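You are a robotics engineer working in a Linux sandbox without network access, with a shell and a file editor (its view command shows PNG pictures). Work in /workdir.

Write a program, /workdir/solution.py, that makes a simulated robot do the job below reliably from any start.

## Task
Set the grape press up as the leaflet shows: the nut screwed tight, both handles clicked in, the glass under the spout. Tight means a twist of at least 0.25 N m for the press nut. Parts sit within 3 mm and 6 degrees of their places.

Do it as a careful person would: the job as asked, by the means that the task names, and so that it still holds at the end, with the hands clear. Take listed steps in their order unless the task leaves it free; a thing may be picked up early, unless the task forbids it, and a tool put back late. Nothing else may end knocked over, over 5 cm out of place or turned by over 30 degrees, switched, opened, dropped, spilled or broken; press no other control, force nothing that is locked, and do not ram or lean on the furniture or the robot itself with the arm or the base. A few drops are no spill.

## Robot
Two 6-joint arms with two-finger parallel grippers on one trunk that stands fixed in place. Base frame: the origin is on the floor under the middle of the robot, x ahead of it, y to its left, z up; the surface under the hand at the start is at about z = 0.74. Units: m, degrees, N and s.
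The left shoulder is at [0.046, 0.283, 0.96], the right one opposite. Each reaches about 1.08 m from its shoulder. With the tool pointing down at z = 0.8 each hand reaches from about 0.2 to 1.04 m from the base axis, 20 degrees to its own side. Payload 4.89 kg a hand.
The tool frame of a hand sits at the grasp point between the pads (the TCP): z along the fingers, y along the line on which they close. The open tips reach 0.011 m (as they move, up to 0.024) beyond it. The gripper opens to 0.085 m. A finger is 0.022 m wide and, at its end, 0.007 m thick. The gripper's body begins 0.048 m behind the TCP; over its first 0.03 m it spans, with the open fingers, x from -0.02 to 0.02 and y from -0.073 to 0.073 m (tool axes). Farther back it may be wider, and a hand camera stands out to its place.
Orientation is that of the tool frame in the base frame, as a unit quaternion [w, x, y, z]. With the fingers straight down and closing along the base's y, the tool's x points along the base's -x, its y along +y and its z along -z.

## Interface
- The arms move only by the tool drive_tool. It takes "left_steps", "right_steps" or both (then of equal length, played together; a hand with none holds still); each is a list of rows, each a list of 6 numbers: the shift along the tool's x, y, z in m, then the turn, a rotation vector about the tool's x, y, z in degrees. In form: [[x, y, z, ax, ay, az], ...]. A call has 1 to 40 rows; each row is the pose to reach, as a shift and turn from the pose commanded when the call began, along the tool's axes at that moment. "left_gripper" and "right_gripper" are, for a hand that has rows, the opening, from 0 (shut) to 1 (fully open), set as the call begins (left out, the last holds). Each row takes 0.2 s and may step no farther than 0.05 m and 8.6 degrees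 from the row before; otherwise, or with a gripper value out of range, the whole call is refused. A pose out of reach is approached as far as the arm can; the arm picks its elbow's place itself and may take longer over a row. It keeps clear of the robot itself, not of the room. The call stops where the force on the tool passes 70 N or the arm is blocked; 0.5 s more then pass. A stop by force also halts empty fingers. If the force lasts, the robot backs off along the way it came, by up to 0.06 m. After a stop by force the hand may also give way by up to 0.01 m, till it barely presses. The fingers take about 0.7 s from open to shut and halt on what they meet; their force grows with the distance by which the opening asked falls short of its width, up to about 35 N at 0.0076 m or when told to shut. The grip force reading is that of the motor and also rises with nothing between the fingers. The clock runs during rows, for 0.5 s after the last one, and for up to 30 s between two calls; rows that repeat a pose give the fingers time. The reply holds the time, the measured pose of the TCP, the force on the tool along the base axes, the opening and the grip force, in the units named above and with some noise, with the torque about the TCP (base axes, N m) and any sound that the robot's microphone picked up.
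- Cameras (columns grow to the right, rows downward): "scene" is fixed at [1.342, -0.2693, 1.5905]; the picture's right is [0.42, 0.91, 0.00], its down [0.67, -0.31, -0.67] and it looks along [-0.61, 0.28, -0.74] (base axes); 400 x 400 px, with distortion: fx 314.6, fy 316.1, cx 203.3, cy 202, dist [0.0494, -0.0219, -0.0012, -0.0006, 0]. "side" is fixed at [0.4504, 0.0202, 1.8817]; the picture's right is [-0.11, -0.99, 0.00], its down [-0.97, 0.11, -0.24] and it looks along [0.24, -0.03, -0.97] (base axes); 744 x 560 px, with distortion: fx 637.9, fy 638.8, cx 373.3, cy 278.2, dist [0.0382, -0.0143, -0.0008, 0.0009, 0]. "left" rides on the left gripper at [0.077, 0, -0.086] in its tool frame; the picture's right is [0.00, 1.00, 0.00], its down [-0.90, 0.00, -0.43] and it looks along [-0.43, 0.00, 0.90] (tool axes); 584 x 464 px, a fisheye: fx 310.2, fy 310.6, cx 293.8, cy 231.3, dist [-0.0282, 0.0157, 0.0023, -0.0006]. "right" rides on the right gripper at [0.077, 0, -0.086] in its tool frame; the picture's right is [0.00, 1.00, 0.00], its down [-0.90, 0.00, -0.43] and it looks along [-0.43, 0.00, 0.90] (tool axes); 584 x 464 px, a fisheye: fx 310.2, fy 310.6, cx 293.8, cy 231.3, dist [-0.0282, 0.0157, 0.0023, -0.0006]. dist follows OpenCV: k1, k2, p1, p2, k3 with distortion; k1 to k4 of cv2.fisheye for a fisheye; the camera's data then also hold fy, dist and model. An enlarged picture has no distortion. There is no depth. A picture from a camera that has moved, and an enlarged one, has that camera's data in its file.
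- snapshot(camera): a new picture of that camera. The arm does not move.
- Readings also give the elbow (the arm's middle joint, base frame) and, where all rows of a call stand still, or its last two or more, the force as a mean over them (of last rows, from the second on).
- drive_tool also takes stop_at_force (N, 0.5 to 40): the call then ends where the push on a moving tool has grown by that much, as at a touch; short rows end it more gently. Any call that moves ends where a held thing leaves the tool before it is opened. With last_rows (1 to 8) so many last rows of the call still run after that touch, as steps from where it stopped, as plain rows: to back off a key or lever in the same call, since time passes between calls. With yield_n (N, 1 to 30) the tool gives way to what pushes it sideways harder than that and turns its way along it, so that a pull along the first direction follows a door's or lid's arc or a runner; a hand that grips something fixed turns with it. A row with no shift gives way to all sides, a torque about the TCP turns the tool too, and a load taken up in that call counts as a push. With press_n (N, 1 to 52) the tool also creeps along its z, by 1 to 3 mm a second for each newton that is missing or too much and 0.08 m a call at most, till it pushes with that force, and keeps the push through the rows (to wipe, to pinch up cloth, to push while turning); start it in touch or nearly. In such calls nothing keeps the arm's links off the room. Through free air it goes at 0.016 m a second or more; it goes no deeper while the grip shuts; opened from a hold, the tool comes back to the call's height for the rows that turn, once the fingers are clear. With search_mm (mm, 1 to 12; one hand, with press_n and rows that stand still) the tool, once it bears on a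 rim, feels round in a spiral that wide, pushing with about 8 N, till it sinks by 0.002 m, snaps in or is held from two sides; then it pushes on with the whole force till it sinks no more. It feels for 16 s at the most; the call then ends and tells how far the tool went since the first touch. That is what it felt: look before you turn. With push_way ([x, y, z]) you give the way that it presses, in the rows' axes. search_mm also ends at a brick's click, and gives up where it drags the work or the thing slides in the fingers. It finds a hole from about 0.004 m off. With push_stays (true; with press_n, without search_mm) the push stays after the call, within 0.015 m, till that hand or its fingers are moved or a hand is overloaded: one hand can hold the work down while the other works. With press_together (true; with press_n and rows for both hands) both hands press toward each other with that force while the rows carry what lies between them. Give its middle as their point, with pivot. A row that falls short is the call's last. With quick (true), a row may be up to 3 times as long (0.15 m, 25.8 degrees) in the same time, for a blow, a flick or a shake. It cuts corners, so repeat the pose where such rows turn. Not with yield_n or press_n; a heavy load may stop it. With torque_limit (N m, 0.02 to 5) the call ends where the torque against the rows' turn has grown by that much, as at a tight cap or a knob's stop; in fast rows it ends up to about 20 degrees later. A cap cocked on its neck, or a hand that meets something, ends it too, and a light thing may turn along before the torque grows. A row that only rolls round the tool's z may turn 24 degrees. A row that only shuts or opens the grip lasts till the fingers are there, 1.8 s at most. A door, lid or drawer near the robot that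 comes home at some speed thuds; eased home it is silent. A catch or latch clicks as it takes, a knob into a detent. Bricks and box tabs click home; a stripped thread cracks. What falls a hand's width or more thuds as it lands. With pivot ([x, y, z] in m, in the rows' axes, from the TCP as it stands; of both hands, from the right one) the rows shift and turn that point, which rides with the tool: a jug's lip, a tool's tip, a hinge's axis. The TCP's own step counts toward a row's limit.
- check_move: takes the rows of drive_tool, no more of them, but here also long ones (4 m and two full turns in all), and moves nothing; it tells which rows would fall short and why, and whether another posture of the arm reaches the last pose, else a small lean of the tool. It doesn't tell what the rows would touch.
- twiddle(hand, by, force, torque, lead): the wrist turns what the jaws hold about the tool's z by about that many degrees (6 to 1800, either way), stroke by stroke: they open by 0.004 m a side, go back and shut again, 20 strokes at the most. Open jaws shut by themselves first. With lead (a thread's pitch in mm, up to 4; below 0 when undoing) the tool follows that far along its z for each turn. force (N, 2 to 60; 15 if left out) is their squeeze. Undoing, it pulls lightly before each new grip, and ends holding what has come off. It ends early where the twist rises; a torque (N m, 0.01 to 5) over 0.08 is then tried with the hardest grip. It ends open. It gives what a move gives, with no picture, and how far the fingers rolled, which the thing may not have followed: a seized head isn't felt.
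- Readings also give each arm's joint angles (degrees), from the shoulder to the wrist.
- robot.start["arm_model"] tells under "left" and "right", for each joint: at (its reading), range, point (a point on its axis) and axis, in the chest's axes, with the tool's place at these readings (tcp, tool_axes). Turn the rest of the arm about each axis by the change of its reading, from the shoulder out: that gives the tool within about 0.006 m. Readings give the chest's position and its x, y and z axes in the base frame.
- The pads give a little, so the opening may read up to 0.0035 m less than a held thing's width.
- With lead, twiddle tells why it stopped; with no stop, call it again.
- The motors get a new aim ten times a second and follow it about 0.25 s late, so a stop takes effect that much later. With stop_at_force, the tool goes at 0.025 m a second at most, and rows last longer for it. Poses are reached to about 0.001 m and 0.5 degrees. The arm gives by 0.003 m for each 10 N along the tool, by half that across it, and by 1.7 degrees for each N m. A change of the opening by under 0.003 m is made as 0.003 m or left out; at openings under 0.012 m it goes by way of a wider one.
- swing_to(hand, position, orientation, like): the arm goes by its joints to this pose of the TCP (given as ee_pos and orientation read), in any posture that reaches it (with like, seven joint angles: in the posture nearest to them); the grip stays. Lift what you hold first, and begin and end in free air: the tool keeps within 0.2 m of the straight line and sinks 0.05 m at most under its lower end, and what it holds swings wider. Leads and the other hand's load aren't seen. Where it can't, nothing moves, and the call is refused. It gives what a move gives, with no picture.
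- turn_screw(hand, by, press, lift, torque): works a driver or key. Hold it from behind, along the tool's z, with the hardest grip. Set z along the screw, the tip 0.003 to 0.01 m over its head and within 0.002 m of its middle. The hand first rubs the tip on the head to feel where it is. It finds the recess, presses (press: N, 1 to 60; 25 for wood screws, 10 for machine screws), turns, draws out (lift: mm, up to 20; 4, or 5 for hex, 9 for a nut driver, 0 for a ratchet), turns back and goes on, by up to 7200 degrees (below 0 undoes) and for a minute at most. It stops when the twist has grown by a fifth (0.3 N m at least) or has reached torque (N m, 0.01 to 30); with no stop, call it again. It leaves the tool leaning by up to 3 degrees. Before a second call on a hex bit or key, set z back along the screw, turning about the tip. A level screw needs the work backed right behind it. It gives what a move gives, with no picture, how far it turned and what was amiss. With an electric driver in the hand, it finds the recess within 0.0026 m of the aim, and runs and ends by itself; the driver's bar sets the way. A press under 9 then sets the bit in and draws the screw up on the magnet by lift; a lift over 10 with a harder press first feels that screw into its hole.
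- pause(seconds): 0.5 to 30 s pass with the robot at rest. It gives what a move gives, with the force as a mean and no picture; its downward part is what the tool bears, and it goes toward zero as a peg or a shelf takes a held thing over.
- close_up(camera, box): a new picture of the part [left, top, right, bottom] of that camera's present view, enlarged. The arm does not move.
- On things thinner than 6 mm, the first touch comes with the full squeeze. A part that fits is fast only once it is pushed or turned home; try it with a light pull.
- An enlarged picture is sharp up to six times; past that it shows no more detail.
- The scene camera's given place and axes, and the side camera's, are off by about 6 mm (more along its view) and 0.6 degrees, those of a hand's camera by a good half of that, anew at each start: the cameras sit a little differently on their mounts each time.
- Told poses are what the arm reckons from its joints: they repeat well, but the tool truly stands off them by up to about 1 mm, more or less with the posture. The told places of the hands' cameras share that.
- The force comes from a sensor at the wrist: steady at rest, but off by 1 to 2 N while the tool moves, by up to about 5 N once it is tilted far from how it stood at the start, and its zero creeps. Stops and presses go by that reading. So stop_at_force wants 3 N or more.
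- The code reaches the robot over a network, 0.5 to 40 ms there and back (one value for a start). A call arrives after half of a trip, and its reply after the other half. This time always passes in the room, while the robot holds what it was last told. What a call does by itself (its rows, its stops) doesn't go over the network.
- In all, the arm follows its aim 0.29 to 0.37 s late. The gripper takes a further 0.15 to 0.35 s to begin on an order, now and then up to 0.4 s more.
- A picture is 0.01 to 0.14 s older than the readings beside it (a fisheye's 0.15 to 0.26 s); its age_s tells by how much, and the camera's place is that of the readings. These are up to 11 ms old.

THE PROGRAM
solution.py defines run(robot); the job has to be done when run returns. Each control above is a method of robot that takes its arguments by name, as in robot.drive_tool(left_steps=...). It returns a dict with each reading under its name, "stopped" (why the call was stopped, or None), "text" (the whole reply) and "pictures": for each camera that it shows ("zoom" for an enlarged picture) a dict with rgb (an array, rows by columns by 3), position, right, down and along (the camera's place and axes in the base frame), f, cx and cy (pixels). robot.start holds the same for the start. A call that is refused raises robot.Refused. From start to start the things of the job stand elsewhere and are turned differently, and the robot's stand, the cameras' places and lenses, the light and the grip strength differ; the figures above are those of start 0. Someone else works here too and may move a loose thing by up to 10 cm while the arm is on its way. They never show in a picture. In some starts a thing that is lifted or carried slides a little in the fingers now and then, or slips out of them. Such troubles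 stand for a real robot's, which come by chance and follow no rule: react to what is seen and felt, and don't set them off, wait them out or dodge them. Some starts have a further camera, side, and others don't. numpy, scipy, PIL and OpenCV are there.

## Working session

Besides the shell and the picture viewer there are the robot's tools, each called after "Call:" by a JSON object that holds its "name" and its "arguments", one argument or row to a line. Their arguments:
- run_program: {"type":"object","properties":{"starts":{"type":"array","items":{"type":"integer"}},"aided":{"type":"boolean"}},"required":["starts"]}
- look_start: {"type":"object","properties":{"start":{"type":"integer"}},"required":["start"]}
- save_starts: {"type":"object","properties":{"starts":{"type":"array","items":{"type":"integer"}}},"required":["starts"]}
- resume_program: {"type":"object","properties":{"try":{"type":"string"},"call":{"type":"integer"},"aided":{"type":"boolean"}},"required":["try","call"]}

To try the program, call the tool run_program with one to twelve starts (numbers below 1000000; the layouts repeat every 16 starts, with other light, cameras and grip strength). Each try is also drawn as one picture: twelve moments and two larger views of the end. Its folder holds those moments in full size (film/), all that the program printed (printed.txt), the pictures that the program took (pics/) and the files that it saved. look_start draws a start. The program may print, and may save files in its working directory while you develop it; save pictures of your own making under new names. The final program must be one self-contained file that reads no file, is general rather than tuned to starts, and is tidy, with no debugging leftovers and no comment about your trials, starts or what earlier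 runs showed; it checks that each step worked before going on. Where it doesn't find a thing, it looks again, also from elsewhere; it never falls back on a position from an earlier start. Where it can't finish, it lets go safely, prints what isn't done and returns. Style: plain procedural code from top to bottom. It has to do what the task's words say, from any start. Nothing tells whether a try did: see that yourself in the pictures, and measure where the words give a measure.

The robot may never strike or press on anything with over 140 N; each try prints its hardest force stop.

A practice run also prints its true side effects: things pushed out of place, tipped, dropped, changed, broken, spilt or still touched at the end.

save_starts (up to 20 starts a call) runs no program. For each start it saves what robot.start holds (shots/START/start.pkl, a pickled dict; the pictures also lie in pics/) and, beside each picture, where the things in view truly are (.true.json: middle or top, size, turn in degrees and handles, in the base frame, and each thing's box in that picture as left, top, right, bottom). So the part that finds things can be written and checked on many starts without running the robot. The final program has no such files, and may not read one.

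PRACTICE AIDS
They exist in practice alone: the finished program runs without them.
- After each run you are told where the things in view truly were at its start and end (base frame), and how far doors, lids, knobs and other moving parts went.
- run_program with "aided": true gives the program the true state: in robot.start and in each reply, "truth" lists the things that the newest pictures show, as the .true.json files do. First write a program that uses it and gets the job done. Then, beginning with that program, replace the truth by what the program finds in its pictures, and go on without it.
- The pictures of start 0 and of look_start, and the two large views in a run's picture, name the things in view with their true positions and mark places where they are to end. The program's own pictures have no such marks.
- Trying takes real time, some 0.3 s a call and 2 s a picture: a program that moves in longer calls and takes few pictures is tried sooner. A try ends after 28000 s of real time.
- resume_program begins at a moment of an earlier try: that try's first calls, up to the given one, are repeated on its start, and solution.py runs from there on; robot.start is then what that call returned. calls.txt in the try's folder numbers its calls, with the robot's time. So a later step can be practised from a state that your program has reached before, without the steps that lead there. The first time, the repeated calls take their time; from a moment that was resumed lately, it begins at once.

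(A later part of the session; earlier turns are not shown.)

```bash
cd /workdir && cat src/45_search.py src/50_arm.py
```

```text
# ---------------------------------------------------------------- searching pictures for things

BINS = 8
LEVEL = 0.005


def thin_edges(view, mask):
    """The pixels on a picture's edges, the edges' directions there and their strengths from 0 to 1."""
    dx, dy = view.dx.astype(np.float32), view.dy.astype(np.float32)
    xx, xy, yy = (cv2.GaussianBlur((a * b).sum(2), (0, 0), 1.0) for a, b in ((dx, dx), (dx, dy), (dy, dy)))
    size = np.hypot(xx - yy, 2 * xy) ** 0.5
    angle = 0.5 * np.arctan2(2 * xy, xx - yy)
    normal = np.dstack([np.cos(angle), np.sin(angle)])
    pixels = np.indices(size.shape, np.float32)[::-1].transpose(1, 2, 0)
    beside = np.maximum(*(cv2.remap(size, pixels + side * normal, None, cv2.INTER_LINEAR) for side in BOTH))
    around = cv2.dilate(size, np.ones((9, 9), np.uint8))
    keep = (mask > 0) & (size >= beside) & (size > 0.6 * view.floor) & (size > 0.3 * around)
    return pixels[keep], normal[keep][:, ::-1] * (1, -1), size[keep] ** 2 / (size[keep] ** 2 + (1.5 * view.floor) ** 2)


def on_long_line(pixels, tangents, length):
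    """Which of these edge pixels line up with more than so many others."""
    long = np.zeros(len(pixels), bool)
    for angle in np.radians(np.arange(0, 180, 0.4)):
        normal = np.array([np.cos(angle), np.sin(angle)])
        along = np.flatnonzero(np.abs(tangents @ normal) < 0.15)
        lane = (pixels[along] @ normal + 1000).astype(int)
        counts = np.convolve(np.bincount(lane, minlength=1), (1, 1, 1), "same")
        long[along[counts[lane] > length]] = True
    return long


def open_ground(view, covers):
    """A mask of the pixels that neither the fingers nor these sets of triangles cover."""
    mask = np.zeros(view.size[::-1], np.uint8)
    mask[4:-4, 4:-4] = 1
    for triangles in [view.screens, *covers]:
        ahead = (apply(inverse(view.camera), triangles)[..., 2] > 0.02).all(1)
        for corners in project(view, triangles[ahead]).astype(np.int32):
            cv2.fillConvexPoly(mask, corners, 0)
    return cv2.erode(mask, np.ones((7, 7), np.uint8))


def level_edges(view, mask, floor, longest):
    """A view's edge pixels with their strengths and the bins of their directions, taken as level.
    Straight edges over the longest length hardly count."""
    pixels, tangents, strength = thin_edges(view, mask)
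    if longest:
        strength[on_long_line(pixels, tangents, longest * view.f / (view.camera[2, 3] - floor))] *= 0.3
    way = on_level(view, pixels + tangents, floor) - on_level(view, pixels, floor)
    return pixels, strength, np.arctan2(way[:, 1], way[:, 0]) * BINS / np.pi


def edge_volume(views, low, high, cell, covers=(), longest=None):
    """How well the views agree on a level edge, by height, direction and place within a box."""
    shape = np.ceil((high - low)[:2] / cell).astype(int)
    heights = np.arange(low[2], high[2] + LEVEL, LEVEL)
    places = np.indices(shape).transpose(1, 2, 0) * cell + low[:2]
    masks = [open_ground(view, covers) for view in views]
    edges = [level_edges(view, mask, low[2], longest) for view, mask in zip(views, masks)]
    volume = Record(marks=np.zeros((len(heights), BINS, *shape), np.uint16), low=low, cell=cell)
    for level, height in enumerate(heights):
        total, seen = np.zeros((BINS, *shape), np.float32), np.zeros(shape, np.float32)
        for view, mask, (pixels, strength, bins) in zip(views, masks, edges):
            cells = np.round((on_level(view, pixels, height) - low)[:, :2] / cell).astype(int)
            inside = ((cells >= 0) & (cells < shape)).all(1)
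            marks = np.zeros((BINS, *shape), np.float32)
            for near in (np.floor(bins), np.floor(bins) + 1):
                share = strength * np.minimum(1.4 * (1 - np.abs(bins - near)), 1)
                np.maximum.at(marks, (near[inside].astype(int) % BINS, *cells[inside].T), share[inside].astype(np.float32))
            marks = np.array([np.minimum(2.2 * cv2.GaussianBlur(mark, (0, 0), 1.0), 1) for mark in marks])
            total += np.maximum(marks - 0.5 * np.roll(marks, BINS // 2, 0), 0)
            at = project(view, np.dstack([places, np.full(shape, height)])).astype(np.float32)
            seen += cv2.remap(mask, at, None, cv2.INTER_NEAREST)
        volume.marks[level] = 200 * total / (seen + 0.4)
    return volume


def top_outline(model, axes, count):
    """Points and directions on the edges that the model, turned so, shows from above: so many that run
    lengthwise, then as many that run crosswise."""
    above = Record(camera=frame((0, 0, 3), turn((180, 0, 0))), f=8000, centre=np.array([1000, 1000]),
                   size=np.array([2000, 2000]), screens=np.zeros((0, 3, 3)))
    points, directions = edge_points(above, model, frame(axes=axes), 2000)
    runs = np.abs(directions @ axes.T)
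    lengthwise = runs[:, :2].argmax(1) == np.ptp(model.corners @ axes[:2].T, axis=0).argmax()
    groups = [np.flatnonzero(group & (runs[:, 2] < 0.7)) for group in (lengthwise, ~lengthwise)]
    groups = [group if len(group) else np.arange(len(points)) for group in groups]
    chosen = np.concatenate([group[np.linspace(0, len(group) - 1, count).astype(int)] for group in groups])
    return points[chosen], directions[chosen]


def footprint(volume, model, pose, scale):
    """The outline in the volume's cells of the model at this pose, scaled about its middle."""
    corners = apply(pose, model.middle + scale * (model.corners - model.middle))
    return cv2.convexHull(np.round((corners - volume.low)[:, 1::-1] / volume.cell).astype(np.int32))


def best_matches(volume, kind, rest, floors, count):
    """The poses of a kind, lying in this rest at one of the floors' heights or leaning, that match the volume best."""
    levels, _, rows, columns = volume.marks.shape
    border = int(2 * kind.model.radius / volume.cell) + 2
    marks = np.pad(volume.marks, ((0, 0), (0, 0), (border, border + 1), (border, 0))).reshape(levels, BINS, -1)
    width = columns + border
    best, winner, poses = np.zeros(rows * width, np.uint16), np.zeros(rows * width, np.uint16), []
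    lying, yaws = turn((*rest[:2], 0)), np.arange(*rest[2:], np.degrees(1.7 * volume.cell / kind.model.radius))
    leans = [(np.eye(3), floor) for floor in floors]
    leans += [(turn((0, 0, way)) @ turn((lean, 0, 0)) @ turn((0, 0, -way)), min(floors))
              for lean in kind.leans for way in range(0, 360, 45) if rest in kind.rests]
    points, directions = top_outline(kind.model, lying, 32)
    for yaw, (lean, floor) in product(yaws, leans):
        axes = turn((0, 0, yaw)) @ lean @ lying
        pose = frame(-axes @ kind.model.middle * (1, 1, 0) + (floor - (kind.model.corners @ axes[2]).min()) * UP, axes)
        at, way = apply(pose, points), directions @ axes.T
        offsets = (np.round(at[:, :2] / volume.cell).astype(int) + border) @ (width, 1)
        heights = np.round((at[:, 2] - volume.low[2]) / LEVEL).astype(int)
        bins = np.round(np.arctan2(way[:, 1], way[:, 0]) * BINS / np.pi).astype(int) % BINS
        sums = np.zeros((2, rows * width), np.uint16)
        for k in np.flatnonzero((heights >= 0) & (heights < levels)):
            sums[k // 32] += marks[heights[k], bins[k], offsets[k]:offsets[k] + rows * width]
        score = sums[0] + np.minimum(*sums)
        winner[score > best] = len(poses)
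        np.maximum(best, score, out=best)
        poses.append(pose)
    best, winner = best.reshape(rows, width)[:, :columns].copy(), winner.reshape(rows, width)
    matches = []
    for _ in range(count):
        row, column = np.unravel_index(best.argmax(), best.shape)
        matches.append(shift(*(volume.low[:2] + volume.cell * np.array([row, column]))) @ poses[winner[row, column]])
        cv2.fillConvexPoly(best, footprint(volume, kind.model, matches[-1], 0.6 if kind.model.radius < 0.1 else 0.1), 0)
        cv2.circle(best, (int(column), int(row)), 4, 0, -1)
    return matches


def erase(volume, thing):
    """Take a thing's own edges out of the volume."""
    volume.marks *= cv2.fillConvexPoly(np.ones(volume.marks.shape[2:], np.uint8), footprint(volume, thing.model, thing.pose, 1), 0)


def views_of(views, model, pose):
    return [view for view in views if in_picture(view, project(view, apply(pose, model.middle)), -20).any()
            or model.radius > 0.1]


def best_fit(views, kind, start, reach, twins=(), level=False):
    """The thing of this kind near start, tried also after the twins' turns. With level, its height and lean stay."""
    spread = (5, 5, 0.02, 0.05, 0.05, 10) if level else (5, 5, 5, 10, 10, 10) if kind.leans else (9, 9, 1, 0.2, 0.2, 5)
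    views = views_of(views, kind.model, start)
    poses = [fit_pose(views, kind.model, start @ twin, reach, spread) for twin in [np.eye(4), *twins]]
    pose = max(poses, key=lambda pose: evidence(views, kind.model, pose)) if twins else poses[0]
    return Record(kind=kind, model=kind.model, pose=pose, support=support(views, kind.model, pose))


def pick_out(views, volume, kind, floors, count, others, trust=lambda thing: 1, tumbled=False):
    """Up to count things of a kind that the views bear out and that don't run into the others.
    Less is made of a part that no two views show whole, and of one that isn't fully trusted."""
    fits = [best_fit(views, kind, match, 2 * volume.cell) for rest in [*kind.rests, *kind.tumbles * tumbled]
            for match in best_matches(volume, kind, rest, floors, 8 + 4 * count if rest in kind.rests else 2)]
    fits = [best_fit(views, kind, fit.pose, 2 * volume.cell, kind.twins) if kind.twins else fit
            for fit in fits if fit.support > 0.6 * kind.least]
    for fit in fits:
        corners = apply(fit.pose, kind.model.corners)
        whole = sum(in_picture(view, project(view, corners)).all() for view in views)
        fit.support *= trust(fit) * ((0.6, 0.85, 1)[min(whole, 2)] if kind.grips else 1)
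    found = []
    for thing in sorted(fits, key=lambda thing: -thing.support):
        if len(found) < count and thing.support > kind.least and not any(
                overlap(thing, other) for other in [*others, *found]):
            found.append(thing)
    return found


def overlap(thing, other):
    """Whether a good share of the thing lies within the other's box."""
    local = apply(inverse(other.pose) @ thing.pose, thing.model.skin)
    inside = np.min([depth_outside(bulk, apply(inverse(bulk.pose), local)) for bulk in other.model.bulks], 0)
    return (inside < (2 * MM if other.model is thing.model else -2 * MM)).mean() > 0.2
# ---------------------------------------------------------------- the arms

FULLY_OPEN = 0.085
LINK_RADIUS = 0.053
LINKS_APART = 0.13


def make_arm(job, name):
    """An arm with its lengths, taken from the robot's own model of it."""
    start = job.robot.start
    model, picture = start["arm_model"][name], start["pictures"][name]
    chest = frame(start["chest position"], np.array(start["chest axes"]).T)
    base, shoulder, _, elbow, housing, knuckle, flange = apply(chest, model["point"])
    across, tcp = chest[:3, :3] @ model["axis"][1], apply(chest, model["tcp"])
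    way = unit(tcp - flange)
    wrist = tcp + way * ((knuckle - tcp) @ way)
    return Record(job=job, name=name, side=np.sign(base[1]), base=base, offset=(wrist - base) @ across,
                  crank=(shoulder - base) @ across,
                  upper=np.linalg.norm(np.cross(elbow - shoulder, across)),
                  fore=np.linalg.norm(np.cross(housing - elbow, across)),
                  link=np.linalg.norm(wrist - knuckle), length=np.linalg.norm(tcp - wrist),
                  lens=(picture["f"], np.array([picture["cx"], picture["cy"]]), np.array(picture["rgb"].shape[1::-1])),
                  mount=inverse(tool_pose(start, name)) @ camera_pose(picture), correction=np.eye(4),
                  aim=tool_pose(start, name), opening=FULLY_OPEN, held=None, grip=None, grasp=None)


def tool_pose(reply, name):
    w, x, y, z = reply[name + "_orientation"]
    return frame(reply[name + "_ee_pos"], Rotation.from_quat([x, y, z, w]).as_matrix())


def reading(arm, what):
    return np.array(arm.job.reply[f"{arm.name}_{what}"])


def other_arm(arm):
    return next(other for other in arm.job.arms if other is not arm)


def wrist_frame(arm, place, way):
    """The wrist's place, the directions along and across the arm, and that of the wrist's middle link."""
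    wrist = place - arm.length * way
    out = wrist - arm.base
    azimuth = np.arctan2(out[1], out[0]) - np.arcsin(np.clip(arm.offset / np.hypot(out[0], out[1]), -1, 1))
    ahead, across = np.array([np.cos(azimuth), np.sin(azimuth), 0]), np.array([-np.sin(azimuth), np.cos(azimuth), 0])
    return wrist, ahead, across, unit(np.cross(way, across))


def rolled(arm, place, way, roll):
    """The tool's pose for a place, a direction of the fingers and an angle of the last joint."""
    back = -turn(way * roll) @ wrist_frame(arm, place, way)[3]
    return frame(place, np.array([back, np.cross(way, back), way]).T)


def posture(arm, pose):
    """The last joint's angle, points along the links, and how easy the pose is (below 0: out of reach)."""
    way = pose[:3, 2]
    wrist, ahead, across, link = wrist_frame(arm, pose[:3, 3], way)
    knuckle = wrist - arm.link * link
    housing = knuckle - arm.offset * across
    span = np.linalg.norm(housing - arm.base)
    line = (housing - arm.base) / span
    part = min((span ** 2 + arm.upper ** 2 - arm.fore ** 2) / (2 * span), arm.upper)
    elbow = arm.base + part * line + np.sqrt(arm.upper ** 2 - part ** 2) * np.cross(line, across)
    roll = float(np.degrees(np.arctan2(pose[:3, 1] @ link, -pose[:3, 0] @ link)))
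    ease = min((arm.upper + arm.fore - 0.012 - span) / 0.06, (170 - abs(roll)) / 20,
               (65 - abs(angle_between(way, across) - 90)) / 25, (wrist[0] - 0.27) / 0.06, (span - 0.2) / 0.06, 1)
    chain = np.array([arm.base + arm.crank * across, elbow + arm.crank * across, elbow, housing, knuckle, wrist,
                      wrist + 0.06 * way])
    return Record(roll=roll, ease=ease, links=np.linspace(chain[:-1], chain[1:], 6).reshape(-1, 3))


def hand_at(opening):
    return gripper(round(min(opening, FULLY_OPEN) / MM))


def hand_of(arm):
    return Record(model=hand_at(arm.opening), pose=arm.aim)


def obstacles(arm, *ignored):
    """All that is known to stand about, with the other hand."""
    known = [thing for thing in arm.job.things if thing.pose is not None and thing not in (arm.held, *ignored)]
    return known + [hand_of(other_arm(arm))]


def link_room(stance, other):
    return np.linalg.norm(stance.links[:, None] - other.links, axis=2).min() - LINKS_APART


def stance_room(stance, pose, skin, things, limit):
    """The free room between the things and an arm with these points on its tool, up to limit."""
    limit = min(limit, clearance(stance.links, things, limit + LINK_RADIUS) - LINK_RADIUS)
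    return clearance(apply(pose, skin), things, limit) if limit > 0 else limit


def room(arm, pose, skin, things, limit):
    """The free room round the arm, also toward the other one; below 0 if it can't stand so."""
    stance, other = posture(arm, pose), other_arm(arm)
    if stance.ease < 0:
        return -1.0
    return stance_room(stance, pose, skin, things, min(limit, link_room(stance, posture(other, other.aim))))


def carried_skin(arm, opening):
    """Points on the hand and on what it holds, in the tool's frame. An empty hand is to open so wide."""
    if arm.held:
        return np.concatenate([hand_at(arm.opening).skin[::3], apply(arm.grasp, arm.held.model.skin[::2])])
    return hand_at(opening).skin[::3]


def straight(start, end, step=0.04, angle=7.5):
    """Poses along the straight way from start to end."""
    change = difference(end, start)
    count = int(max(np.linalg.norm(change[:3]) / step, np.degrees(np.linalg.norm(change[3:])) / angle)) + 1
    return [nudged(start, change * (k + 1) / count) for k in range(count)]


def sweep(arm, start, end):
    """Poses along a straight line on which the last joint turns evenly, and so stays within its range."""
    first, last = posture(arm, start).roll, posture(arm, end).roll
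    lean = turn_vector(swing(start[:3, 2], end[:3, 2]))
    count = 1
    while True:
        poses = [rolled(arm, start[:3, 3] + (end - start)[:3, 3] * share, turn(lean * share) @ start[:3, 2],
                        first + (last - first) * share) for share in np.linspace(0, 1, count + 1)]
        steps = np.array([difference(b, a) for a, b in zip(poses, poses[1:])])
        excess = max(np.linalg.norm(steps[:, :3], axis=1).max() / 0.04, np.linalg.norm(steps[:, 3:], axis=1).max() / 0.135)
        if excess <= 1 or count > 150:
            return poses[1:]
        count = int(count * excess) + 1


def route(arm, goal, opening=FULLY_OPEN):
    """The lowest way to goal that stays in reach and clear of everything, or None."""
    things, skin = obstacles(arm), carried_skin(arm, opening)
    ends = (arm.aim, goal)
    rooms = [room(arm, end, skin, things, 0.03) for end in ends]
    if rooms[1] < 0:
        return None

    def free(pose, care):
        need = care * min(0.025, *(0.7 * near - MM + 0.2 * np.linalg.norm((pose - end)[:2, 3])
                                   for near, end in zip(np.maximum(rooms, 0), ends)))
        return room(arm, pose, skin, things, need + MM) >= need

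    def above(end, height, pull, plumb):
        place = end[:3, 3] + pull * unit((arm.base - end[:3, 3]) * (1, 1, 0))
        place[2] = max(place[2], height)
        return rolled(arm, place, -UP if plumb else end[:3, 2], posture(arm, end).roll)

    for care, plumb, pull in product((1, 0.4), (False, True), (0, 0.05, 0.11, 0.18)):
        for height in TABLE_HEIGHT + np.array([0, 0.13, 0.19, 0.25, 0.3, 0.35, 0.41]):
            stops = [arm.aim, above(arm.aim, height, pull, plumb), above(goal, height, pull, plumb), goal]
            legs = [sweep(arm, a, b) for a, b in zip(stops, stops[1:]) if not np.allclose(a, b, atol=1e-4)]
            poses = [pose for leg in legs for pose in leg + leg[-1:]] or [goal]
            if all(free(pose, care) for pose in poses[::-4]) and all(free(pose, care) for pose in poses):
                return poses
    return None


def drive(arm, poses, opening=None, **options):
    """Lead the tool through the poses, in as many calls as they need; returns why it stopped, or None."""
    job = arm.job
    if opening is not None:
        options[arm.name + "_gripper"] = float(np.clip(opening / FULLY_OPEN, 0, 1))
    while poses:
        rows = []
        for pose in poses[:40]:
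            step = inverse(arm.aim) @ pose
            row = np.r_[step[:3, 3], turn_vector(step[:3, :3])]
            if np.linalg.norm(row[3:]) > 170:
                break
            rows.append(row.round(6).tolist())
        job.reply = job.robot.drive_tool(**{arm.name + "_steps": rows}, **options)
        last, poses = poses[len(rows) - 1], poses[len(rows):]
        measured, stopped = tool_pose(job.reply, arm.name), job.reply["stopped"]
        error = difference(measured, last)
        astray = np.linalg.norm(error[:3]) > 2 * MM or np.linalg.norm(error[3:]) > 0.02
        arm.aim = measured if stopped or astray or "press_n" in options else nudged(last, 0.25 * error)
        arm.opening = float(np.clip(reading(arm, "grip_width"), 0, FULLY_OPEN))
        if arm.held:
            part, arm.held.pose = arm.held, measured @ arm.grasp
            if arm.opening < 0.5 * arm.grip.width or "left the tool" in (stopped or ""):
                arm.held = None
                lose(part)
                raise RuntimeError(f"the {part.kind.name} has slipped out of the fingers")
        if stopped:
            return stopped
        if astray and poses:
            poses = straight(arm.aim, poses[0]) + poses[1:]
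    return None


def glide(arm, poses, opening=None):
    """Move through free air and come to rest."""
    end = poses[-1]
    for _ in range(3):
        stopped = drive(arm, poses + [end] * 2, opening)
        if stopped:
            raise RuntimeError(f"the {arm.name} arm was stopped: {stopped}")
        if np.linalg.norm((arm.aim - end)[:3, 3]) < 1.5 * MM:
            return
        poses = straight(arm.aim, end, 0.01)
    raise RuntimeError(f"the {arm.name} arm doesn't get there")


def feel(arm, goal, force, step=0.002):
    """Move straight toward goal until something is touched; returns whether it was."""
    return drive(arm, straight(arm.aim, goal, step, 3) + [goal] * 2, stop_at_force=force) is not None


def press_down(arm, poses, force):
    """Lead the tool through the poses while it bears down with this force."""
    drive(arm, poses, press_n=force, push_way=(-arm.aim[2, :3]).round(4).tolist())


def travel(arm, goal, opening=FULLY_OPEN):
    """Go to goal by a free way, if there is one; returns whether there was."""
    poses = route(arm, goal, opening)
    if poses:
        glide(arm, poses, None if arm.held else opening)
    return bool(poses)


def go_to(arm, goal, opening=FULLY_OPEN):
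    """Go to goal, if need be by way of the arm's resting place."""
    if not (travel(arm, goal, opening) or park(arm) and travel(arm, goal, opening)):
        raise RuntimeError(f"there is no free way for the {arm.name} arm")


def park(arm):
    """Take the arm to its resting place; returns whether it is there."""
    goal = rolled(arm, np.array([0.45, 0.52 * arm.side, TABLE_HEIGHT + 0.33]), -UP, 0)
    return np.linalg.norm((goal - arm.aim)[:3, 3]) < 0.01 or travel(arm, goal)


# ---------------------------------------------------------------- the hand cameras

def look(arm, centre=None, radius=None):
    """A view enlarged on the ball round centre; without one, on all that the fingers leave free."""
    focal, middle, size = arm.lens
    pixel, half = np.array([middle[0], 0.32 * size[1]]), 0.32 * size[1]
    if centre is not None:
        local = apply(inverse(arm.aim @ arm.mount @ arm.correction), centre)
        pixel = middle + focal * np.radians(angle_between(local, UP)) * unit(local[:2])
        half = np.clip(focal * np.arctan(radius / np.linalg.norm(local)), 50, 170)
    pixel = np.clip(pixel, half, size - 1 - half)
    box = [int(round(edge)) for edge in np.r_[pixel - half, pixel + half]]
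    view = make_view(arm.job.robot.close_up(camera=arm.name, box=box)["pictures"]["zoom"])
    view.arm, view.tool = arm, frame(reading(arm, "ee_pos"), view.camera[:3, :3] @ arm.mount[:3, :3].T)
    view.camera = view.tool @ arm.mount @ arm.correction
    view.screens = apply(view.tool, hand_at(arm.opening).screens)
    return view


def vantage(arm, target, distance, azimuth, slant):
    """The tool's pose from which its camera sees target along azimuth, slant degrees from the vertical."""
    axes = turn((0, 0, azimuth)) @ turn((0, 180 + 12 - slant, 0))
    sight = axes @ turn((0, -12, 0)) @ UP
    return frame(target - distance * sight - axes @ arm.mount[:3, 3], axes)
```

```bash
cd /workdir && cat src/60_find.py
```

```text
# ---------------------------------------------------------------- looking at things

def covers_of(job, thing):
    """The triangles of all that may hide some of this thing."""
    near = [other for other in job.things if other is not thing and other.pose is not None
            and other.model not in (TABLE, BOARD) and not other.model.clear
            and np.linalg.norm(centre_of(other) - centre_of(thing)) < other.model.radius + thing.model.radius + 0.12]
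    near += [hand_of(arm) for arm in job.arms if arm.held is thing]
    return np.concatenate([np.zeros((0, 3, 3))] + [apply(other.pose, other.model.triangles) for other in near])


def screened(job, views, thing):
    covers = covers_of(job, thing)
    return [changed(view, screens=np.concatenate([view.screens, covers])) for view in views]


def vantages(arm, thing, distance, slants, count):
    """Free poses with a good sight of the thing that differ as much as they can, the nearest first."""
    things, skin, covers = obstacles(arm), carried_skin(arm, FULLY_OPEN), covers_of(arm.job, thing)
    marks = apply(thing.pose, thing.model.skin[::len(thing.model.skin) // 40])
    poses = [vantage(arm, centre_of(thing), distance, azimuth, slant) for azimuth in range(-180, 180, 30) for slant in slants]
    poses = [pose for pose in poses if posture(arm, pose).ease > 0.3 and room(arm, pose, skin, things, 0.03) > 0.025]
    if not poses:
        return []
    sight = np.array([1 - hidden((pose @ arm.mount)[:3, 3], marks, covers).mean() for pose in poses])
    rolls = np.array([posture(arm, pose).roll for pose in poses])
    apart = np.array([[angle_between((a @ arm.mount)[:3, 2], (b @ arm.mount)[:3, 2]) for b in poses] for a in poses])
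    apart = np.minimum(apart, 55) - np.abs(rolls) / 30
    here = posture(arm, arm.aim).roll
    chosen = [int(np.argmax(sight - np.abs(rolls - here) / 900))]
    while len(chosen) < min(count, len(poses)):
        chosen.append(int(np.argmax(apart[chosen].min(0) * sight)))
    return [poses[k] for k in sorted(chosen, key=lambda k: rolls[k], reverse=bool(here > rolls[chosen].mean()))]


def gather(arm, poses, *focus):
    """Views from those of the poses to which there is a free way."""
    return [look(arm, *focus) for pose in poses if travel(arm, pose)]


def close_views(arm, thing, slants, count, radius):
    """Views from several sides of the ball with this radius round a thing."""
    for distance in (0.2, 0.26, 0.33):
        poses = vantages(arm, thing, distance, slants, count)
        if len(poses) == count:
            break
    return gather(arm, poses, centre_of(thing), radius)


def overview(arm, targets, distance, steepest=12):
    """Wide views of these places from high above."""
    poses = []
    for target in targets:
        choice = [vantage(arm, np.array(target), distance, 0, slant) for slant in range(steepest, steepest + 38, 5)]
        poses += [pose for pose in choice if posture(arm, pose).ease > 0.2][:1]
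    return gather(arm, poses)


def refit(job, views, thing, twins=(), level=False):
    """Correct a thing's pose by close views; returns whether they show it."""
    views = screened(job, views, thing)
    found = best_fit(views, thing.kind, thing.pose, 0.005, twins, level)
    borne = sorted(support([view], thing.model, found.pose) for view in views)
    print("refit", thing.kind.name, show(found.pose), round(found.support, 2), np.round(borne, 2))
    if len(views) < 2 or found.support < 0.9 * thing.kind.least or borne[-2] < 0.6 * thing.kind.least:
        return False
    thing.pose = found.pose
    return True


def call_arm(job, place):
    """The arm on whose side of the press this place lies; the other one is sent out of its way."""
    arm = job.arms[0 if place[1] > job.press.pose[1, 3] else 1]
    park(other_arm(arm))
    return arm


# ---------------------------------------------------------------- the press

def on_press(job, part):
    return inverse(job.press.pose) @ part.pose


def lies_on_press(job, part):
    place = apply(inverse(job.press.pose), centre_of(part))
    return np.linalg.norm(place[:2]) < 0.115 and place[2] > 0.07


def set_press(job, pose):
    """Note where the press is, and with it all that is mounted on it."""
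    for part in job.parts:
        if part.seat:
            part.pose = pose @ on_press(job, part)
    job.press.pose = pose


def refit_press(job, views, reach, mounted=()):
    """Correct the press's pose by views of it and of these mounted parts; returns whether all views show it."""
    model = joined([Record(model=FINE_PRESS, pose=np.eye(4))]
                   + [Record(model=part.model, pose=on_press(job, part)) for part in mounted if not part.model.clear])
    views = screened(job, views, job.press)
    spread = (reach / MM, reach / MM, 0.7, 0.15, 0.15, reach / MM / 2)
    pose = fit_pose(views, model, job.press.pose, reach, spread, 1200)
    borne = [support([view], model, pose, 1200, 1.6) for view in views]
    print("press", step_text(pose, job.press.pose), np.round(borne, 2))
    if not views or min(borne) < 0.33:
        return False
    set_press(job, pose)
    return True


def find_press(arm):
    job = arm.job
    for x, y in ((0.66, 0.03), (0.56, 0.12), (0.76, 0.12), (0.66, -0.1)):
        views = overview(arm, [(x, y * arm.side, TABLE_HEIGHT + 0.1)], 0.42)
        volume = edge_volume(views, np.array([0.3, -0.4, TABLE_HEIGHT]), np.array([1.0, 0.4, TABLE_HEIGHT + 0.15]), 0.004)
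        found = pick_out(views, volume, PRESS_KIND, [TABLE_HEIGHT], 1, [])
        if found:
            print("found press", show(found[0].pose), round(found[0].support, 2))
            return set_press(job, found[0].pose)
    raise RuntimeError("the press isn't to be seen")


def sight_press(arm):
    """See from several sides where the press stands; if it has moved far, find it anew."""
    job = arm.job
    for _ in range(3):
        views = gather(arm, vantages(arm, job.press, 0.32, (12, 32, 50), 3), centre_of(job.press), 0.125)
        if refit_press(job, views, 0.002) or refit_press(job, views, 0.014):
            return
        find_press(arm)
    raise RuntimeError("the press can't be made out")


def calibrate(arm):
    """Find how the arm's camera truly sits on its mount, from views of the press."""
    job, loose = arm.job, (20, 20, 1, 0.1, 0.1, 5)
    for _ in range(4):
        find_press(arm)
        poses = vantages(arm, job.press, 0.3, (12, 32, 55), 4) + vantages(arm, job.press, 0.23, (12, 32), 3)[::-1]
        views = gather(arm, poses, centre_of(job.press), 0.125)
        pose = job.press.pose
        for reach in (0.014, 0.008, 0.004):
            pose = fit_pose(views, PRESS, pose, reach, loose, 500, True)
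            pose = fit_pose(views, FINE_PRESS, pose, 0.002, loose, 1200, True)
        borne = [support([view], FINE_PRESS, pose, 1200) for view in views]
        print("calibration", arm.name, np.round(borne, 2))
        if len(views) > 3 and min(borne) > max(0.3, 0.6 * max(borne)):
            arm.correction = inverse(views[0].tool @ arm.mount) @ views[0].camera
            return set_press(job, pose)
    raise RuntimeError(f"the {arm.name} camera can't be calibrated")


# ---------------------------------------------------------------- the things on the table

NEAR_PLACES = ((0.54, 0.2), (0.69, 0.2), (0.84, 0.2), (0.84, 0.36), (0.69, 0.36), (0.54, 0.36))
ALL_PLACES = ((0.44, 0.02), (0.44, 0.17), (0.6, 0.17), (0.76, 0.17), (0.9, 0.02), (0.9, 0.17), (0.9, 0.33), (0.76, 0.33),
              (0.76, 0.47), (0.6, 0.47), (0.6, 0.33), (0.44, 0.33), (0.44, 0.47))


def survey(arm, places):
    """Wide views of places on the arm's side of the table, told by their x and their way out from the press."""
    middle = arm.job.press.pose[1, 3]
    return overview(arm, [(x, middle + arm.side * y, TABLE_HEIGHT) for x, y in places], 0.39)


def search_box(views):
    """The corners of the space above the table that these views show."""
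    corners = np.concatenate([on_level(view, [(0, 0), (0, 1), (1, 0), (1, 1)] * view.size, TABLE_HEIGHT) for view in views])
    return (np.r_[np.maximum(corners.min(0)[:2], (0.3, -0.7)), TABLE_HEIGHT],
            np.r_[np.minimum(corners.max(0)[:2], (1.1, 0.7)), TABLE_HEIGHT + 0.07])


def busy_patterns(job):
    """The triangles of the basket and the print, whose many edges would mislead a search."""
    return [apply(thing.pose, top.triangles) for thing, top in ((job.press, PRESS_TOP), (job.leaflet, LEAFLET_TOP))
            if thing.pose is not None]


def find_leaflet(job):
    """Find the leaflet, which stands behind the work; returns the views that were taken of it."""
    views, low = [], np.array([job.press.pose[0, 3] + 0.05, -0.7, TABLE_HEIGHT])
    high = np.array([1.25, 0.7, TABLE_HEIGHT + 0.275])
    for x, distance in ((0.97, 0.56), (0.9, 0.45)):
        for arm in job.arms:
            targets = [(x, job.press.pose[1, 3] + arm.side * y, TABLE_HEIGHT + 0.13) for y in (0.1, 0.32)]
            views += overview(arm, targets, distance, 45)
            park(arm)
        volume = edge_volume(views, low, high, 0.008, [apply(job.press.pose, PRESS_TOP.triangles)])
        for found in pick_out(views, volume, LEAFLET_KIND, [TABLE_HEIGHT], 6, [job.press]):
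            job.leaflet.pose = found.pose
            print("found leaflet", show(found.pose), round(found.support, 2))
            return views
    return []


def find_boards(job, views):
    """Find the two parts boards, which bear the stands and the holder."""
    def trust(board):
        return 1 if any(clearance(fixture.pose[None, :3, 3], [board], 0.01) < 0.008
                        for fixture in job.fixtures if fixture.pose is not None) else 0.5

    volume = edge_volume(views, *search_box(views), 0.003, busy_patterns(job))
    for board, found in zip(job.boards, pick_out(views, volume, BOARD_KIND, [TABLE_HEIGHT], 2, [job.press], trust)):
        board.pose = frame((*found.pose[:2, 3], TABLE_HEIGHT), found.pose[:3, :3])
        print("found board", show(board.pose), round(found.support, 2))


def standing(job):
    return [thing for thing in job.things if thing.pose is not None and thing.model is not TABLE]


def find_missing(job, views, volume, kind, floors, trust, tumbled):
    """Pick out those things of a kind whose places aren't known."""
    missing = [thing for thing in job.things if thing.kind is kind and thing.pose is None]
    if missing:
        for thing, found in zip(missing, pick_out(views, volume, kind, floors, len(missing), standing(job), trust, tumbled)):
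            thing.pose = found.pose
            erase(volume, thing)
            print("found" + " on the press" * (len(floors) > 2), kind.name, show(thing.pose), round(found.support, 2))


def find_parts(job, views, kinds=SEARCH_ORDER, tumbled=None):
    """Find those parts, and their holders, whose places aren't known. One kind may have tumbled any way up."""
    def trust(part):
        return 0.85 ** sum(kind is part.kind and np.linalg.norm(centre_of(part) - place) < 0.02 for kind, place in job.doubts)

    if not views:
        return
    volume = edge_volume(views, *search_box(views), 0.002, busy_patterns(job), 0.16)
    for thing in job.parts + job.fixtures:
        if thing.pose is not None and thing not in [arm.held for arm in job.arms]:
            erase(volume, thing)
    for kind in kinds:
        floors = [TABLE_HEIGHT + BOARD_HEIGHT] + [TABLE_HEIGHT] * bool(kind.grips)
        find_missing(job, views, volume, kind, floors, trust, kind is tumbled)


def search_round(job, place, kind):
    corners = ((-0.06, -0.07), (0.06, -0.07), (0.06, 0.07), (-0.06, 0.07))
    views = overview(call_arm(job, place), [(place[0] + x, place[1] + y, TABLE_HEIGHT) for x, y in corners], 0.36)
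    find_parts(job, views, tumbled=kind)


def search_table(job, kind=None):
    views = []
    for arm in job.arms:
        park(other_arm(arm))
        views += survey(arm, ALL_PLACES)
    find_parts(job, views, tumbled=kind)
    if job.grate.pose is None:
        job.grate.pose = job.holder.pose


def search_press(arm):
    """Look whether the parts that are missing lie on the press."""
    def trust(part):
        return 1 if -0.004 < clearance(apply(part.pose, part.model.skin), standing(job), 0.012) < 0.011 else 0.5

    job, place = arm.job, arm.job.press.pose[:3, 3]
    if any(part.pose is None for part in job.parts):
        views = gather(arm, vantages(arm, job.press, 0.3, (15, 30), 4), place + 0.15 * UP, 0.125)
        volume = edge_volume(views, place + (-0.12, -0.12, 0.08), place + (0.12, 0.12, 0.26), 0.002)
        for kind in PART_KINDS:
            find_missing(job, screened(job, views, changed(job.press)), volume, kind,
                         place[2] + np.arange(0.08, 0.21, 0.005), trust, True)


def grounded(job, part, pose):
    """The pose, made to rest on the table, a board or the press's base if the part seems sunk into one."""
    ground = [thing for thing in job.things if thing.model in (TABLE, BOARD, PRESS) and thing.pose is not None]
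    plumb = max((side * axis for axis in pose[:3, :3].T for side in BOTH), key=lambda axis: axis[2])
    middle = frame(apply(pose, part.model.middle))
    flat = middle @ frame(axes=swing(plumb, UP)) @ inverse(middle) @ pose if angle_between(plumb, UP) < 4 else pose
    sunk = -clearance(apply(flat, part.model.skin), ground, 0)
    lifted = raised(flat, sunk)
    return lifted if sunk > 0 and clearance(apply(lifted, part.model.skin), ground, 0) > -0.2 * MM else pose


def lose(part):
    part.last_seen, part.pose, part.seat = centre_of(part), None, None


def locate(job, kind):
    """A loose part of this kind, the arm that is to take it, and close views of it."""
    searched = False
    for _ in range(8):
        loose = [part for part in job.parts if part.kind is kind and not part.seat]
        known = [part for part in loose if part.pose is not None]
        lost = [part for part in loose if part.pose is None and part.last_seen is not None]
        if lost:
            place, lost[0].last_seen = lost[0].last_seen, None
            search_round(job, place, kind)
        elif known:
            part = min(known, key=lambda part: (not lies_on_press(job, part),
                                                len(part.tried) + np.linalg.norm(on_press(job, part)[:2, 3])))
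            arm = call_arm(job, centre_of(part))
            views = close_views(arm, part, (15, 30, 45), 2, part.model.radius + 0.02)
            if refit(job, views, part, kind.twins):
                part.pose = grounded(job, part, part.pose)
                return part, arm, views
            job.doubts.append((kind, centre_of(part)))
            lose(part)
        elif searched:
            break
        else:
            search_table(job, kind)
            search_press(call_arm(job, job.press.pose[:3, 3]))
            searched = True
    raise RuntimeError(f"no loose {kind.name} is to be seen")
```

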